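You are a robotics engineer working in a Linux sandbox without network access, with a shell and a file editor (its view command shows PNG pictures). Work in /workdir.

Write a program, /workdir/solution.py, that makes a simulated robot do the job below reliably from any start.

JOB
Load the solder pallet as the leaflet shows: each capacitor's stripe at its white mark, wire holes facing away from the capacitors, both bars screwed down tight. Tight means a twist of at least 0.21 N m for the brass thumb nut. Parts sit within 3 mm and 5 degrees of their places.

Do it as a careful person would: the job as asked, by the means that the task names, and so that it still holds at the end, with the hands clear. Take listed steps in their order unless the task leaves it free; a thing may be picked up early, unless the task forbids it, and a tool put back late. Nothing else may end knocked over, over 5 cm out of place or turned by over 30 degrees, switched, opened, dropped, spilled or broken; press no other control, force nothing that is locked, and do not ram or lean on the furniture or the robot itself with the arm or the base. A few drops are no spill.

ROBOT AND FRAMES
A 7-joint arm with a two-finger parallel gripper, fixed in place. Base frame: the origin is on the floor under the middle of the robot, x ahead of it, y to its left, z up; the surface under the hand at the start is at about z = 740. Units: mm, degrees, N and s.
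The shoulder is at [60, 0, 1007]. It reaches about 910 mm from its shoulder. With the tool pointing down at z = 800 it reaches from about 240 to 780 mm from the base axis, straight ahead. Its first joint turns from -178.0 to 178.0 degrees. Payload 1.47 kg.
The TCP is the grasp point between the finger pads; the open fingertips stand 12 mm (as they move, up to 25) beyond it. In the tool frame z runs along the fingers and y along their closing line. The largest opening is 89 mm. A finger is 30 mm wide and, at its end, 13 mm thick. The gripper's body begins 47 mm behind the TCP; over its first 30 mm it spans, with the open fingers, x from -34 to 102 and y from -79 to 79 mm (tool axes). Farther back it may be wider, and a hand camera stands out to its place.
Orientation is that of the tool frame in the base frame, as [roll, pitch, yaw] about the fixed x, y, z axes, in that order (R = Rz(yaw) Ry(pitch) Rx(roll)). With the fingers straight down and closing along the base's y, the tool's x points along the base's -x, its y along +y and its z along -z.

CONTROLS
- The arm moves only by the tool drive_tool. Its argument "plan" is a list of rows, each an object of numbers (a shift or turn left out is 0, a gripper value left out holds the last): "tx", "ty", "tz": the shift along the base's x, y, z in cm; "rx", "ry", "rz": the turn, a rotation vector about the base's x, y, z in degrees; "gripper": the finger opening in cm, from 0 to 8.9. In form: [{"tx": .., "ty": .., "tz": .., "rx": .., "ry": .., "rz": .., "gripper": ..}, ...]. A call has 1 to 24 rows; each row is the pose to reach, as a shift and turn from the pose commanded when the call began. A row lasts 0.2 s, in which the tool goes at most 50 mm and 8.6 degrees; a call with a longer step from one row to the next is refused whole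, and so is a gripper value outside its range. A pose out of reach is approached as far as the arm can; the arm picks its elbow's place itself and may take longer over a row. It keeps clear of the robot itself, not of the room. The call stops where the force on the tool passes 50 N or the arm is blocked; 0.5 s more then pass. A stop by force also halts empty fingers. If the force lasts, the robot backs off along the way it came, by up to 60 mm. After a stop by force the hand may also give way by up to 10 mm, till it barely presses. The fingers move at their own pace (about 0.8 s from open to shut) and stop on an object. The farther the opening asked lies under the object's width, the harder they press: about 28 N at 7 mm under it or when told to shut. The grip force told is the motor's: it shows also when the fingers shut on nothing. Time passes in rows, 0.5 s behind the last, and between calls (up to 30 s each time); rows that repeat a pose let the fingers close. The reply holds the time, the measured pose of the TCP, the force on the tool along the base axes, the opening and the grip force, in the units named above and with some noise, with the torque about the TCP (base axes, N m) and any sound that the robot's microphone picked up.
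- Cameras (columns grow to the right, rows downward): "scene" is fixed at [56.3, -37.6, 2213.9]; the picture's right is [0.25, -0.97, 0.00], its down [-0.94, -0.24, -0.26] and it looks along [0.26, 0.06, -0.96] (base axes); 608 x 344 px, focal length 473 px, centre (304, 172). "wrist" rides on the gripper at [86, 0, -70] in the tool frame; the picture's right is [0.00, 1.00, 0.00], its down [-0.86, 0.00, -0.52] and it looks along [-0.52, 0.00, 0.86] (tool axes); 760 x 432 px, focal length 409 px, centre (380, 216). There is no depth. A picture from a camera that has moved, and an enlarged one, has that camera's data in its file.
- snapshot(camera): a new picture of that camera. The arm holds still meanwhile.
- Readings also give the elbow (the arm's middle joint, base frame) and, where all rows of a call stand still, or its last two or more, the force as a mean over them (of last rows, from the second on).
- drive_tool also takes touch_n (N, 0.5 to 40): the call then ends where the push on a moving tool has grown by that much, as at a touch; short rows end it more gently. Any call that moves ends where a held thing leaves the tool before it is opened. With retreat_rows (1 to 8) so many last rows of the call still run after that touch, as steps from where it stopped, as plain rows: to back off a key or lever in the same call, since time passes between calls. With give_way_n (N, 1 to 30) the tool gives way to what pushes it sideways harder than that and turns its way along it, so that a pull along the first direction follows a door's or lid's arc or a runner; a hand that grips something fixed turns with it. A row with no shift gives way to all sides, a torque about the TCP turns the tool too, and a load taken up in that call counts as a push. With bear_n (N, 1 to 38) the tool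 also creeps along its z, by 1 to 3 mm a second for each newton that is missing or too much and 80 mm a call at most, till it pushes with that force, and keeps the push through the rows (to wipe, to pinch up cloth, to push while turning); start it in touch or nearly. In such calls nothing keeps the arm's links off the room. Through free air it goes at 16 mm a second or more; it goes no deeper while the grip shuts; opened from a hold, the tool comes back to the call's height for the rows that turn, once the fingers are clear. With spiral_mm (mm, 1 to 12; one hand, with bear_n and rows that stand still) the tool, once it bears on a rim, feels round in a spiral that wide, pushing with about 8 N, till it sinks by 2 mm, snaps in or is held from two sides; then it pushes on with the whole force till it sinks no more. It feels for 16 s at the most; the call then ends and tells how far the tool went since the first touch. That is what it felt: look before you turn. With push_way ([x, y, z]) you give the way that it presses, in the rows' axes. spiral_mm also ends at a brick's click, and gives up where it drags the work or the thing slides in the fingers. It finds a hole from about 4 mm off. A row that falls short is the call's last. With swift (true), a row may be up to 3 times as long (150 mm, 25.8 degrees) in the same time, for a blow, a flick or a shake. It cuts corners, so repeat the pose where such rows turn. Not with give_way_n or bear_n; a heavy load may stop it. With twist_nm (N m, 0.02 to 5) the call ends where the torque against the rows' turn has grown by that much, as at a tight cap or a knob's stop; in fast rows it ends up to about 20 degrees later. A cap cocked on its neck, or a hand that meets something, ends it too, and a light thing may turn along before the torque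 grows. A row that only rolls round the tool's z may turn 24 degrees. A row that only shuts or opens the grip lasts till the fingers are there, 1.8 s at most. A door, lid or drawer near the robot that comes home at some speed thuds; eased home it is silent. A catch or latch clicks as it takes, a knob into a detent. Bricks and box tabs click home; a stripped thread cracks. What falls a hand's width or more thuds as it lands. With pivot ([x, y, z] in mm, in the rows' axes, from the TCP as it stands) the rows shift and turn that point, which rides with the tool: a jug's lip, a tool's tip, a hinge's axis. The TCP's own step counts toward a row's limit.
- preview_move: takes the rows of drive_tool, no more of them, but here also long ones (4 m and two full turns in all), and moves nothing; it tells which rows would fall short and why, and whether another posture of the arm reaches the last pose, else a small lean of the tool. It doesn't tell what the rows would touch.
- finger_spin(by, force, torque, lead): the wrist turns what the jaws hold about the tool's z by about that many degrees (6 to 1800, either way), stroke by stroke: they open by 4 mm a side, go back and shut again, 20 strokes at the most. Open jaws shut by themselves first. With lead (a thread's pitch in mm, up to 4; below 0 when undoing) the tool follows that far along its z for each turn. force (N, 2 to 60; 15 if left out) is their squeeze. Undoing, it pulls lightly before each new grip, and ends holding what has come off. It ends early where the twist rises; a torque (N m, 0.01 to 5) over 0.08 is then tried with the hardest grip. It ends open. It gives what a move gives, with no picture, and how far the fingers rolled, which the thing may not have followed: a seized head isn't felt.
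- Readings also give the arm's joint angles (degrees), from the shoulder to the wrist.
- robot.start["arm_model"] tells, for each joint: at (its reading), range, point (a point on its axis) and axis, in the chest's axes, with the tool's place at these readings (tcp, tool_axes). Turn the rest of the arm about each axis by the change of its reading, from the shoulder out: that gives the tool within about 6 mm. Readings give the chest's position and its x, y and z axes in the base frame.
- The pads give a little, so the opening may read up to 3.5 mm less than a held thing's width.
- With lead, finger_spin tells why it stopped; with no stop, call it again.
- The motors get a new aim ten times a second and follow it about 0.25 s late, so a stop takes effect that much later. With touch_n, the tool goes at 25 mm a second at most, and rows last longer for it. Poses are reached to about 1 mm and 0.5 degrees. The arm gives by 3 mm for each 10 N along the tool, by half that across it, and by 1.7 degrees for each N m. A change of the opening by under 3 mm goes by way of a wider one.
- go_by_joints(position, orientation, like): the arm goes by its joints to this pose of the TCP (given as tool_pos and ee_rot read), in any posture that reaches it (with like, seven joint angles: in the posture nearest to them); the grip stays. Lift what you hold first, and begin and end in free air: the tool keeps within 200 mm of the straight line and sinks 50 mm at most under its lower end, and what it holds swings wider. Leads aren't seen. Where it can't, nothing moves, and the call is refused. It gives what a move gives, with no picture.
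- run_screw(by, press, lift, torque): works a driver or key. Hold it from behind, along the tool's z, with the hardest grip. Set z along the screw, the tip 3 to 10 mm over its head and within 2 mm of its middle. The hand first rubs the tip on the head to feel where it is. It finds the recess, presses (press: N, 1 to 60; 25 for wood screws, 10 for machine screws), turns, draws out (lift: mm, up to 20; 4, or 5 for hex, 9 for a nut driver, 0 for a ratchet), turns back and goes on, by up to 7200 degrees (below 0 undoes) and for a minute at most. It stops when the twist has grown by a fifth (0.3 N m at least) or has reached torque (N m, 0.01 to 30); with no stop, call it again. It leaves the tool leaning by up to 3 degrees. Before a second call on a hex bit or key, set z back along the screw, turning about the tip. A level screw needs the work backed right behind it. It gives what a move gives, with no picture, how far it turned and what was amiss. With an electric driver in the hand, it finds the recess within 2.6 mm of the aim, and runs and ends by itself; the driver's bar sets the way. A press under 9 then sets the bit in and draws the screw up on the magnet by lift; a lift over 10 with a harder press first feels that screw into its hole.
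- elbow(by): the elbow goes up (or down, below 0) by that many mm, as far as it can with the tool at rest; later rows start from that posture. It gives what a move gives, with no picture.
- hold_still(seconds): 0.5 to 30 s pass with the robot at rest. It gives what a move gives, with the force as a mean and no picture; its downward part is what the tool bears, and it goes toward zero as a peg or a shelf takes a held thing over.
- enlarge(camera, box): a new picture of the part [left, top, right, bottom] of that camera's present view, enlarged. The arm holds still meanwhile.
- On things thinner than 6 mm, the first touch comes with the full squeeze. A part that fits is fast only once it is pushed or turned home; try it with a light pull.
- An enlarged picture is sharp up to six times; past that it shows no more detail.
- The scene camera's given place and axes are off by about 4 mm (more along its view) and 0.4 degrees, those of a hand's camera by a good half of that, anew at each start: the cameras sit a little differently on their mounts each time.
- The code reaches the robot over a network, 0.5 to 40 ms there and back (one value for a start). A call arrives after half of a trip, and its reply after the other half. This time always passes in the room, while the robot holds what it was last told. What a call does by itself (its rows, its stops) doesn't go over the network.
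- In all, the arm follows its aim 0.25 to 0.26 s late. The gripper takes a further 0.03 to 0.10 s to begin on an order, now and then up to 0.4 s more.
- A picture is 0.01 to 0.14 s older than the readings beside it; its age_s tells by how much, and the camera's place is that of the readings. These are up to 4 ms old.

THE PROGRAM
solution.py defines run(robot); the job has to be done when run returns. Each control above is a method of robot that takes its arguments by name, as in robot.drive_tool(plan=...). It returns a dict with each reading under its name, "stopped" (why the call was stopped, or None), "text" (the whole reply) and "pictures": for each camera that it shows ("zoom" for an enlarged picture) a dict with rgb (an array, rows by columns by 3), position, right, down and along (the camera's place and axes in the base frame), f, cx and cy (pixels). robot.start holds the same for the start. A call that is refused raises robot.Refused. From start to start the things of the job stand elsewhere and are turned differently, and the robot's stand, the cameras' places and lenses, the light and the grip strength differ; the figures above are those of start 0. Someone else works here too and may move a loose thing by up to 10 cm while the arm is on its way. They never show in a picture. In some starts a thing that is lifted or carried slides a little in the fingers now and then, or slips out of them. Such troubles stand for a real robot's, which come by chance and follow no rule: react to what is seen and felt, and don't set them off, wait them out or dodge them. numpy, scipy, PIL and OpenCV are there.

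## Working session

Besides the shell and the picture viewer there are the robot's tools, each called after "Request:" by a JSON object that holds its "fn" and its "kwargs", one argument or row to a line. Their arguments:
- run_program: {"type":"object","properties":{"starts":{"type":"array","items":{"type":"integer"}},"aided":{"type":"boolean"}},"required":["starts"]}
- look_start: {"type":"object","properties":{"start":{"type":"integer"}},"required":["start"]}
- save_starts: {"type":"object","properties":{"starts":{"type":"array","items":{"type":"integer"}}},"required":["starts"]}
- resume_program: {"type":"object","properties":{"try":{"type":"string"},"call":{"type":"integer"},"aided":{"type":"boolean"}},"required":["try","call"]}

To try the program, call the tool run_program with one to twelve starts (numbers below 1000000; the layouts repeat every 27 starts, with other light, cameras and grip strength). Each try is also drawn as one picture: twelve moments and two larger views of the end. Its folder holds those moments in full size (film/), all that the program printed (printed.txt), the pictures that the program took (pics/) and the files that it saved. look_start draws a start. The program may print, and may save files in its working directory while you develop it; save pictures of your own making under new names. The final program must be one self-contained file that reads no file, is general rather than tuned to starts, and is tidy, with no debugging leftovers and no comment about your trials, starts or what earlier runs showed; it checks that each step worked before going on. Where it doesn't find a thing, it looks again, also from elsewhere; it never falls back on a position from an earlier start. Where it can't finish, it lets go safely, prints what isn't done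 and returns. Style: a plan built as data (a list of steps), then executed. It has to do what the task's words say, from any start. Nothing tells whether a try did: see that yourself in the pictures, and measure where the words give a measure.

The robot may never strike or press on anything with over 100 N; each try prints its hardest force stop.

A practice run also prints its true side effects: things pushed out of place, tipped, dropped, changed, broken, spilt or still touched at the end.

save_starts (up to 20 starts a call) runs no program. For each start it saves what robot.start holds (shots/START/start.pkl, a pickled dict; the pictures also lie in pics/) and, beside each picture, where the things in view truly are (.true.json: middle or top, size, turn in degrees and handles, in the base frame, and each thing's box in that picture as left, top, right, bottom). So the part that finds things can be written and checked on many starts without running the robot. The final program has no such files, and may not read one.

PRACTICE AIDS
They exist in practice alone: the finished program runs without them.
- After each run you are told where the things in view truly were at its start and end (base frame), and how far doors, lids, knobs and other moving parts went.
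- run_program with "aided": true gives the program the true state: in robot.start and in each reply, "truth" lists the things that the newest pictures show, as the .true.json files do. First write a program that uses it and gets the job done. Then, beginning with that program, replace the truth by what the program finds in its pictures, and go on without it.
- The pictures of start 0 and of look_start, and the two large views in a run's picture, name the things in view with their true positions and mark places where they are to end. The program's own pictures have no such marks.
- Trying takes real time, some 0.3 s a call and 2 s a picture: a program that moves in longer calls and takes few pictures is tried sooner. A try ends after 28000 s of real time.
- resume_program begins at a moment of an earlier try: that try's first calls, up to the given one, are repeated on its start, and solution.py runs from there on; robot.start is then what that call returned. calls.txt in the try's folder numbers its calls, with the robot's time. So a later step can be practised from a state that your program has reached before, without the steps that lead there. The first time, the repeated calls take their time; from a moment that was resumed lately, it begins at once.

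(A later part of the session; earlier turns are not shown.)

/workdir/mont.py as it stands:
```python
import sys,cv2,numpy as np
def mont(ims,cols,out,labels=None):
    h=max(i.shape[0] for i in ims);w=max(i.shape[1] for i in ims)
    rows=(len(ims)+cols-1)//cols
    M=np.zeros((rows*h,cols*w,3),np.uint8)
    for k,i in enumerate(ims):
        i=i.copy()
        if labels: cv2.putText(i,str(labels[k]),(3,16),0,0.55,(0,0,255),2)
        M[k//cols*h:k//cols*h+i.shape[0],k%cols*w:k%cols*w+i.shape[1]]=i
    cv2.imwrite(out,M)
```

```bash
cd /workdir; for s in 254 253 262 259; do echo == $s; grep -n "FORCED\|TROUBLE\|ROOM\|ASIDE\|REFILL" runs/042_start$s/log.txt | tac | sed '/FORCED/q' | tac | cut -c1-130 | head -24; done; grep -c "FORCED" runs/042_*/log.txt; grep -c "ROOM" runs/042_*/log.txt; grep -c REFILL runs/042_*/log.txt
```

```text
== 254
354:FORCED DROP black relay 7 [379.93  30.3  804.  ]
358:TROUBLE dropped on purpose
668:TROUBLE the black relay is not where it was seen
704:ROOM black relay (447.4 -72.5 775.8 | -89.8 lean 90.0) ['blue relay']
720:TROUBLE the black relay is not where it was seen
738:TROUBLE the black relay is not where it was seen
779:ROOM black relay (447.3 44.2 775.8 | -89.9 lean 90.0) ['blue relay', 'black relay']
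799:TROUBLE the black relay is not where it was seen
819:TROUBLE the black relay is not where it was seen
833:ROOM black relay (428.5 71.2 751.0 | 178.8 lean 0.0) ['blue relay', 'black relay']
853:TROUBLE the black relay is not where it was seen
903:TROUBLE the black relay is not where it was seen
912:ROOM black relay (428.4 56.8 751.0 | 176.8 lean 0.0) ['blue relay', 'black relay']
932:TROUBLE the black relay is not where it was seen
958:TROUBLE the black relay is not where it was seen
965:ROOM black relay (447.9 -77.2 775.8 | -89.7 lean 90.0) ['blue relay']
982:TROUBLE the black relay is not where it was seen
1038:TROUBLE the black relay is not where it was seen
1050:ROOM black relay (425.7 75.6 751.0 | 180.0 lean 0.0) ['black relay', 'blue relay']
1070:TROUBLE the black relay is not where it was seen
1119:TROUBLE the black relay is not where it was seen
1127:ROOM black relay (448.4 -74.8 775.8 | -89.8 lean 90.0) ['blue relay']
1143:TROUBLE the black relay is not where it was seen
1163:TROUBLE the black relay is not where it was seen
== 253
1211:FORCED DROP terminal block 15 [472.42 162.14 804.  ]
1215:TROUBLE dropped on purpose
1234:TROUBLE there is no way to take the terminal block
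1243:ROOM terminal block (488.4 158.8 770.7 | -110.7 lean 40.9) ['capacitor', 'terminal block', 'capacitor']
1263:TROUBLE there is no way to take the terminal block
1276:TROUBLE there is no way to take the terminal block
1284:ROOM terminal block (488.3 158.7 770.7 | -110.7 lean 40.9) ['capacitor', 'terminal block', 'capacitor']
1304:TROUBLE there is no way to take the terminal block
1317:TROUBLE there is no way to take the terminal block
1326:ROOM terminal block (488.3 158.6 770.7 | -110.8 lean 40.9) ['capacitor', 'terminal block', 'capacitor']
1348:TROUBLE there is no way to take the terminal block
1361:TROUBLE there is no way to take the terminal block
1369:ROOM terminal block (488.3 158.6 770.7 | -110.7 lean 40.9) ['capacitor', 'terminal block', 'capacitor']
1389:TROUBLE there is no way to take the terminal block
1402:TROUBLE there is no way to take the terminal block
1410:ROOM terminal block (488.2 158.8 770.7 | -110.6 lean 40.9) ['capacitor', 'terminal block', 'capacitor']
1433:TROUBLE there is no way to take the terminal block
1447:TROUBLE there is no way to take the terminal block
1454:ROOM terminal block (488.5 158.7 770.7 | -110.7 lean 40.9) ['capacitor', 'terminal block', 'capacitor']
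1474:TROUBLE there is no way to take the terminal block
1486:TROUBLE there is no way to take the terminal block
1495:ROOM terminal block (488.4 158.6 770.7 | -110.5 lean 40.9) ['capacitor', 'terminal block', 'capacitor']
1517:TROUBLE there is no way to take the terminal block
1530:TROUBLE there is no way to take the terminal block
== 262
1687:FORCED DROP thumb nut 18 [449.86  16.36 818.  ]
1691:TROUBLE dropped on purpose
== 259
1443:FORCED DROP thumb nut 18 [498.25 104.82 818.  ]
1447:TROUBLE dropped on purpose
1470:TROUBLE there is no way to take the thumb nut
1478:ROOM thumb nut (521.1 110.8 759.9 | -20.8 lean 53.7) ['bar', 'capacitor']
1496:TROUBLE there is no way to take the thumb nut
1517:TROUBLE there is no way to take the thumb nut
1526:ROOM thumb nut (521.0 110.9 759.9 | -20.6 lean 53.7) ['bar', 'capacitor']
1546:TROUBLE there is no way to take the thumb nut
1620:TROUBLE there is no way to take the thumb nut
1641:TROUBLE there is no way to take the thumb nut
1650:ROOM thumb nut (521.2 110.7 759.9 | -20.8 lean 53.7) ['bar', 'capacitor']
1670:TROUBLE there is no way to take the thumb nut
1691:TROUBLE there is no way to take the thumb nut
1701:ROOM thumb nut (520.9 110.6 759.9 | -20.6 lean 53.7) ['bar', 'capacitor']
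1720:TROUBLE there is no way to take the thumb nut
1739:TROUBLE there is no way to take the thumb nut
1747:ROOM thumb nut (520.7 110.8 759.9 | -20.8 lean 53.7) ['bar', 'capacitor']
1766:TROUBLE there is no way to take the thumb nut
1785:TROUBLE there is no way to take the thumb nut
1794:ROOM thumb nut (520.6 110.8 759.9 | -20.5 lean 53.7) ['bar', 'capacitor']
1813:TROUBLE there is no way to take the thumb nut
1833:TROUBLE there is no way to take the thumb nut
1842:ROOM thumb nut (521.0 110.6 759.9 | -20.9 lean 53.7) ['bar', 'capacitor']
1862:TROUBLE there is no way to take the thumb nut
runs/042_start253/log.txt:7
runs/042_start254/log.txt:1
runs/042_start256/log.txt:9
runs/042_start257/log.txt:9
runs/042_start259/log.txt:8
runs/042_start261/log.txt:9
runs/042_start262/log.txt:8
runs/042_start264/log.txt:9
runs/042_start253/log.txt:14
runs/042_start254/log.txt:14
runs/042_start256/log.txt:9
runs/042_start257/log.txt:6
runs/042_start259/log.txt:19
runs/042_start261/log.txt:4
runs/042_start262/log.txt:3
runs/042_start264/log.txt:6
runs/042_start253/log.txt:0
runs/042_start254/log.txt:1
runs/042_start256/log.txt:5
runs/042_start257/log.txt:6
runs/042_start259/log.txt:1
runs/042_start261/log.txt:4
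runs/042_start262/log.txt:3
runs/042_start264/log.txt:7
```

```bash
cd /workdir && cat ends.py; python - <<'E'
import cv2,glob
from mont import mont
ims=[]
for s in (254,253,262,259):
    im=cv2.imread(f'runs/042_start{s}/film.png'); ims.append(im[615:985,640:])
mont(ims,2,'view/b.png',[254,253,262,259])
E
```

```text
# ends.py RUN: montage of the last wrist views
import sys,glob,cv2
from mont import mont
ds=sorted(glob.glob(f'runs/{sys.argv[1]}_start*'),key=lambda d:int(d.split('start')[1]))
ims=[cv2.imread(d+'/film.png')[618:980,640:1280] for d in ds]
mont(ims,3,'view/a.png',[d.split('start')[1] for d in ds])
```

View /workdir/view/b.png

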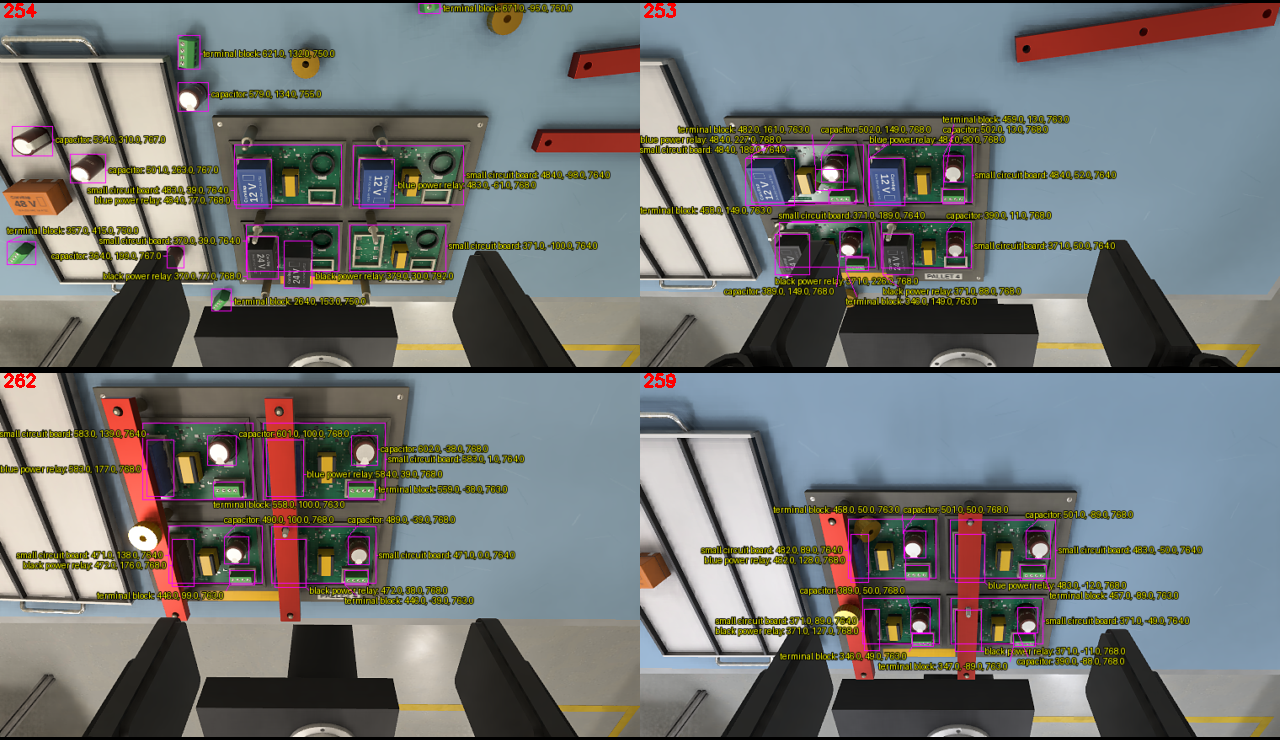

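```bash
cd /workdir; ls; wc -l src/*.py
```

```text
a.txt
b.txt
ba.py
ba2.py
ba3.py
bad1.pkl
bad2.pkl
base.py
build.py
c257.pkl
cal.pkl
cal2.pkl
caps.pkl
chk.py
col.pkl
d1.py
d2.py
d3.py
dims.py
ed.py
ends.py
final_031.py
final_032.py
final_041.py
first0.pkl
first1.pkl
g1.py
greens.pkl
lib.py
limes.pkl
ll.py
lv.py
mon.log
mon.sh
mont.py
newcal.py
o0.txt
o1.txt
o2.txt
off.py
p257.pkl
pics
rl.py
runs
shots
solution.py
src
src_018
src_019
src_020
src_021
src_026
src_027
src_028
src_028b
src_029
src_030
src_031
src_032
src_040
src_041
start0
survey_before.txt
t1.py
t10.py
t11.py
t12.py
t13.py
t14.py
t15.py
t16.py
t17.py
t18.py
t19.py
t2.py
t20.py
t21.py
t22.py
t23.py
t24.py
t25.py
t26.py
t27.py
t28.py
t29.py
t3.py
t30.py
t31.py
t32.py
t33.py
t34.py
t35.py
t36.py
t37.py
t38.py
t39.py
t4.py
t40.py
t41.py
t42.py
t43.py
t44.py
t45.py
t46.py
t47.py
t48.py
t49.py
t5.py
t50.py
t51.py
t52.py
t53.py
t54.py
t55.py
t56.py
t57.py
t58.py
t59.py
t6.py
t60.py
t61.py
t62.py
t7.py
t8.py
t9.py
tidy1.py
view
x1.py
x2.py
x3.py
x4.py
x5.py
x6.py
x7.py
   101 src/00_head.py
    16 src/05_debug.py
   124 src/10_shapes.py
   179 src/15_models.py
    32 src/17_colour.py
   283 src/20_vision.py
   379 src/25_scene.py
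   186 src/30_arm.py
    55 src/32_eye.py
   192 src/35_grasp.py
    87 src/40_pilot.py
   163 src/42_scout.py
   175 src/44_hand.py
   271 src/46_work.py
    60 src/50_plan.py
  2303 total
```

```bash
cd /workdir; export OMP_NUM_THREADS=1 OPENBLAS_NUM_THREADS=1; python build.py final; python chk.py | grep -v "unused local"; awk 'length>120' solution.py | wc -l; grep -c -i "debug" solution.py; cat src/46_work.py src/50_plan.py
```

```text
2253 lines
unused {'run'}
unused methods set()
0
0


# ---------------------------------------------------------------- putting parts in their places

NUT_WIDTH, THREAD_START, PITCH = 27.4, 6.6, 1.0
TIGHTENING_NM, PROOF_NM = 0.3, 0.25
PLAY_MM, PLAY_DEGREES = 2.2, 3.2  # how far off a part may be seen to sit
MOST_MOVES = 30  # for one place


class Place:
    """Where a part belongs: at an offset on the board in another place, or on the pallet; rim is its depth."""

    def __init__(self, name, kind, carrier, offset, rim):
        self.name, self.kind, self.carrier, self.offset, self.rim = name, kind, carrier, offset, rim
        self.thing = None


class Work(Hand):
    """The steps of the job."""

    def __init__(self, robot):
        super().__init__(robot)
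        self.filled = []  # the places, in the order in which they were first filled

    def carrier_of(self, place):
        """The shape and pose of what the place is on."""
        return (BOARDS.shape, place.carrier.thing.pose) if place.carrier else (PALLET, self.scene.fixtures[PALLET])

    def seats_of(self, place):
        """The poses in which a part is right in its place."""
        seat = self.carrier_of(place)[1] @ shift(*place.offset)
        period = 30 if place.kind is NUTS else place.kind.period or 360
        return [seat @ turn("z", angle) for angle in range(0, 360, period)]

    def nearest_seat(self, place, pose):
        return min(self.seats_of(place), key=lambda seat: norm(turn_between(seat, pose)))

    def sight_carrier(self, place):
        """Measures the board or pallet anew from here, so that the camera's errors cancel."""
        def fitted():
            shape, pose = self.carrier_of(place)
            bodies = self.scene.bodies(self.arm.tool[:3, 3], place.carrier and place.carrier.thing)
            return fit_nearby(shape, pose, picture, [body for body in bodies if body[0] is not PALLET])

        picture = self.eye.look()
        edges, seen = fitted()
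        log("  carrier", edges, (seen - self.carrier_of(place)[1])[:2, 3], turn_between(self.carrier_of(place)[1], seen)[2])  # debug
        if edges < CLEAR or norm(seen - self.carrier_of(place)[1]) > 3:
            self.scene.follow(PALLET, [picture])
            edges, seen = best_of([(edges, seen), fitted()])
            log("  CARRIER", edges, (seen - self.carrier_of(place)[1])[:2, 3], turn_between(self.carrier_of(place)[1], seen)[2])  # debug
        if place.carrier:
            board = place.carrier.thing
            board.pose = seen if edges >= FIRM else board.pose
            board.place = place.carrier if edges >= FIRM and self.misfit(board, place.carrier) < 2.5 else None
            if not board.seated:
                raise Trouble(f"the board is not in {place.carrier.name}")
        elif edges >= FIRM:
            self.scene.shift_fixture(PALLET, seen)

    def press_home(self, place, seat, with_spiral):
        """Lowers the held part from above its seat, feeling for the bottom; gives how high it stays."""
        arm, over_rim = self.arm, shift(z=place.rim + 1.5) @ seat @ inverse(self.hold.pose)

        def height():
            return (arm.tool @ self.hold.pose)[2, 3] - seat[2, 3]

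        arm.move(shift(z=10) @ over_rim, rest=1)
        if not arm.feel(over_rim[:3, 3] - arm.tool[:3, 3], 6, 4):
            arm.settle(over_rim)
            arm.feel(-(height() + 4) * UP, 5, 1.0)
        for force in (8, 12):
            if 0.7 < height() < place.rim - 0.8:
                arm.feel(-(height() + 5) * UP, force, 1.0)
        if with_spiral and abs(height() - place.rim) < 2:
            arm.drive([arm.tool] * 3, bear_n=9, spiral_mm=3)
        return height()

    def insert(self, place, seat):
        """Brings the held part into its place, and lets go of it there."""
        thing = self.hold.thing
        self.travel(shift(z=place.rim + 14) @ seat @ inverse(self.hold.pose))
        for attempt in range(6):
            self.check_hold(seat)
            self.sight_carrier(place)
            seat = self.nearest_seat(place, seat)
            if lean_of(seat @ inverse(self.hold.pose)) < 168:
                raise Trouble(f"the {thing.kind.name} has turned in the fingers")
            height = self.press_home(place, seat, with_spiral=attempt >= 2)
            log("  insert", attempt, "height", height, (self.arm.tool @ self.hold.pose - seat)[:2, 3], turn_between(seat, self.arm.tool @ self.hold.pose))  # debug
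            if height < (2.8 if place.kind is NUTS else 1.5) and self.holds():  # the thread holds a nut that has sunk
                self.let_go()
                thing.pose = seat
                return
            self.arm.move(shift(z=place.rim + 12 - height) @ self.arm.tool)
        raise Trouble(f"the {thing.kind.name} does not go into its place")

    def misfit(self, thing, place):
        """How far a part is from its place, as a share of what may pass."""
        seat = self.nearest_seat(place, thing.pose)
        miss, twist = thing.pose[:3, 3] - seat[:3, 3], turn_between(seat, thing.pose) * [1, 1, place.kind is not NUTS]
        log("  sits", place.name, miss, twist)  # debug
        return max(norm(miss) / PLAY_MM, norm(twist) / PLAY_DEGREES)

    def sits_in(self, thing, place):
        """Whether the part under the hand is in its place; if it seems a little off, the place is measured anew."""
        misfit = self.misfit(thing, place)
        if 1 < misfit < 5:
            self.sight_carrier(place)
            misfit = self.misfit(thing, place)
        return misfit <= 1

    def choose(self, kind):
        """The loose part of a kind to try next: first any that lies on the pallet, then the nearest plain one."""
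        pallet = self.scene.fixtures[PALLET][:3, 3]
        self.seek(kind, sum(thing.seated for thing in self.scene.of_kind(kind)) + 1, pallet)
        loose = [thing for thing in self.scene.of_kind(kind) if not thing.seated]
        return min(loose, default=None, key=lambda thing: (
            3 * thing.failures - thing.sure * (2 + 10 * self.scene.on_pallet(thing.middle))
            + (lean_of(thing.pose) > 3) + norm(thing.middle - pallet) / 2000))

    def check_seat(self, thing):
        """Looks whether a part is still in its place; if not, it counts as loose."""
        place, thing.place = thing.place, None
        self.hover_over(thing)
        self.examine(thing)
        if self.sits_in(thing, place):
            thing.place = place

    def set_aside(self, thing):
        """Moves a part out of the way, onto the table."""
        log("ASIDE", thing.kind.name, brief(thing.pose), thing.place and thing.place.name)  # debug
        thing.place = None
        self.approach(thing, [])
        move = self.best_move(thing, [])
        self.pick_up(thing, move.grasp)
        self.set_down(move.goal)

    def make_room(self, thing, place):
        """Takes away what has been upset beside a part or its place, and then whatever hems the hand in."""
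        scene, seats = self.scene, self.seats_of(place)
        log("ROOM", thing.kind.name, brief(thing.pose), [other.kind.name for other in scene.neighbours(thing, seats[0])])  # debug
        for other in scene.neighbours(thing, seats[0]):
            if other.seated and other.place.carrier:
                self.check_seat(other)
            astray = not other.seated and scene.on_pallet(other.middle)
            if astray and least_cost(scene, other, [], self.arm.tool) < np.inf:
                self.set_aside(other)
        for other in hindrances(scene, thing, seats, self.arm.tool):
            self.set_aside(other)

    def emptied_before(self, place):
        """The places before this one that have lost their parts."""
        earlier = takewhile(lambda other: other is not place, self.filled)
        return [other for other in earlier if other.thing.place is not other]

    def advance(self, thing, place):
        """Makes one move towards having a part in its place; tells whether it is seen to be there."""
        self.approach(thing, self.seats_of(place))
        if self.sits_in(thing, place):
            return True
        seats = self.seats_of(place)
        move = self.best_move(thing, seats)
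        self.pick_up(thing, move.grasp)
        if not any(move.goal is seat for seat in seats):
            self.set_down(move.goal)
            return False
        self.insert(place, move.goal)
        self.examine(thing)
        return self.sits_in(thing, place)

    def fill(self, place):
        """Sees to it that a part is right in its place, whatever comes between."""
        thing, upset, mishaps = None, None, 0
        if place.thing in self.scene.things and place.thing.place in (place, None):
            thing, place.thing.place = place.thing, None
        for _ in range(MOST_MOVES):
            try:
                if upset is not None:
                    self.recover(upset)
                    thing = upset = None
                if place.carrier and not place.carrier.thing.seated:
                    self.fill(place.carrier)
                thing = thing or self.choose(place.kind)
                if thing is None:
                    break
                if mishaps > 1:
                    mishaps = 0
                    self.make_room(thing, place)
                emptied = self.emptied_before(place)
                if emptied and self.scene.on_pallet(thing.middle):
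                    self.set_aside(thing)
                elif emptied:
                    log("REFILL", emptied[0].kind.name, emptied[0].name)  # debug
                    self.fill(emptied[0])
                    thing = None
                elif self.advance(thing, place):
                    thing.place, place.thing = place, thing
                    if place not in self.filled:
                        self.filled.append(place)
                    return
            except Trouble:
                log("TROUBLE", __import__("sys").exc_info()[1])  # debug
                upset, mishaps = thing.middle if thing else self.arm.tool[:3, 3], mishaps + 1
                if thing:
                    thing.failures += 1
        raise Defeat(f"no {place.kind.name} could be put on {place.name}")

    def inspect(self, places):
        for place in places:
            self.fill(place)

    def spin_nut(self, angle, force):
        """Turns the nut between the fingers by so much, or till it turns hard; tells whether it came tight."""
        while angle > 20:
            reply = self.arm.call("finger_spin", by=min(angle, 1080), force=force, torque=TIGHTENING_NM, lead=PITCH)
            if reply["stopped"]:
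                return "torque asked for" in reply["stopped"]
            angle -= max(reply.get("fingers rolled", 0), 180)
        return False

    def withstands_stroke(self, tool):
        """Turns the nut slowly from a tool pose, with the hardest grip; tells whether it withstood the proof twist."""
        arm = self.arm
        arm.move(tool)
        arm.set_gap(0)
        stopped = arm.drive([arm.tool @ turn("z", angle) for angle in range(2, 49, 2)], twist_nm=PROOF_NM)
        arm.set_gap(NUT_WIDTH + SPARE_OPENING)
        return "torque" in (stopped or "")

    def turn_nut(self, thing, height):
        """Turns a nut down its stud by a height, or till it is tight; tells whether it came tight."""
        position = thing.pose[:3, 3] + (7 + fingertip(NUT_WIDTH)) * UP
        tool = tool_pose(position, bearing(outward(position)))
        self.take(thing, Grasp(inverse(thing.pose) @ tool, inverse(thing.pose) @ tool, NUT_WIDTH, 0))
        tight = self.spin_nut(360 * height / PITCH, 15)
        if not tight:  # weak fingers slip on a nut that is down before they feel the rise
            tight = sum(self.withstands_stroke(shift(z=-height) @ tool) for _ in range(4)) >= 2
            self.spin_nut(120, 60)
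        self.arm.move(shift(z=HOVER) @ self.arm.tool, step=20)
        return tight

    def height_on_stud(self, place):
        """How far the nut under the hand stands above its bar."""
        thing, shape = place.thing, NUTS.shape
        picture = self.eye.look_closely(carry(thing.pose, shape.vertices), 14)
        others, lowest = self.scene.bodies(thing.middle, thing), shift(z=-THREAD_START) @ self.seats_of(place)[0]
        poses = [refine(shape, shift(z=z) @ lowest, [picture], (0.3, 0.3, 3, 0, 0, 0), reach=1.5, others=others)
                 for z in range(0, 8, 2)]
        edges, pose = best_of((edge_agreement(shape, pose, [picture], others), pose) for pose in poses)
        log("  nut", edges, (pose - lowest)[:3, 3])  # debug
        if edges < FIRM:
            raise Trouble("the thumb nut is not to be seen on its stud")
        thing.pose = pose
        return pose[2, 3] - lowest[2, 3]

    def tighten(self, place):
        """Turns a thumb nut down till it is tight, and sees that it stands on its bar."""
        height = THREAD_START
        for _ in range(6):
            try:
                tight = self.turn_nut(place.thing, max(height, 0.8))
                self.sight_carrier(place)
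                height = self.height_on_stud(place)
                if tight and height < 2:
                    return
            except Trouble:
                log("TROUBLE", __import__("sys").exc_info()[1])  # debug
                self.look_around(place.thing.middle)
        raise Defeat("the thumb nut does not come tight on its bar")


# ---------------------------------------------------------------- the plan

Step = namedtuple("Step", "words action arguments")


def make_plan():
    """The steps in the leaflet's order."""
    names = ("far left", "far right", "near left", "near right")
    boards = [Place(f"the {name} pocket", BOARDS, None, (x, y, PLATE), 3.7) for name, (x, y) in zip(names, POCKETS)]
    fittings = (([BLUE_RELAYS, BLUE_RELAYS, BLACK_RELAYS, BLACK_RELAYS], RELAY_SEAT, 6.9),
                ([CAPACITORS] * 4, CAPACITOR_SEAT, 6.6),
                ([TERMINALS] * 4, TERMINAL_SEAT, 6.0))
    parts = [Place(f"the {name} board", kind, board, (*seat, BOARD), rim)
             for kinds, seat, rim in fittings for name, kind, board in zip(names, kinds, boards)]
    rows, nut_level = list(zip(("left", "right"), POST_ROWS)), POST + BAR + THREAD_START
    bars = [Place(f"the {side} posts", BARS, None, (x, 0, POST), STUD - POST) for side, x in rows]
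    nuts = [Place(f"the {side} stud", NUTS, None, (x, 0, nut_level), STUD - nut_level) for side, x in rows]

    def filling(place):
        return Step(f"put a {place.kind.name} on {place.name}", Work.fill, (place,))

    def tightening(place):
        return Step(f"screw down the nut on {place.name}", Work.tighten, (place,))

    return [Step("find the pallet", Work.find_pallet, ()),
            Step("find the parts", Work.survey, ()),
            *map(filling, boards + parts),
            Step("check the parts on the boards", Work.inspect, (parts,)),
            *map(filling, bars),
            *(step(nut) for nut in nuts for step in (filling, tightening)),
            Step("check the parts beside the bars", Work.inspect, (parts[4:],)),
            Step("take the hand away", Work.withdraw, ())]


def carry_out(step, work):
    """Does a step; after a passing trouble it is begun anew, twice at most."""
    for _ in range(2):
        with suppress(Trouble):
            return step.action(work, *step.arguments)
        log("STEP ANEW")  # debug
    return step.action(work, *step.arguments)


def run(robot):
    work, steps = Work(robot), make_plan()
    try:
        while steps:
            log("STEP", steps[0].words, "cpu", _time.process_time())  # debug
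            carry_out(steps[0], work)
            steps.pop(0)
    except Exception as reason:
        import traceback; log("FAILED", traceback.format_exc())  # debug
        print(f"Stopped: {reason}.")
        print("Not done: " + "; ".join(step.words for step in steps) + ".")
        try:
            work.withdraw()
        except Trouble as trouble:
            print(f"The hand is not clear: {trouble}.")
```

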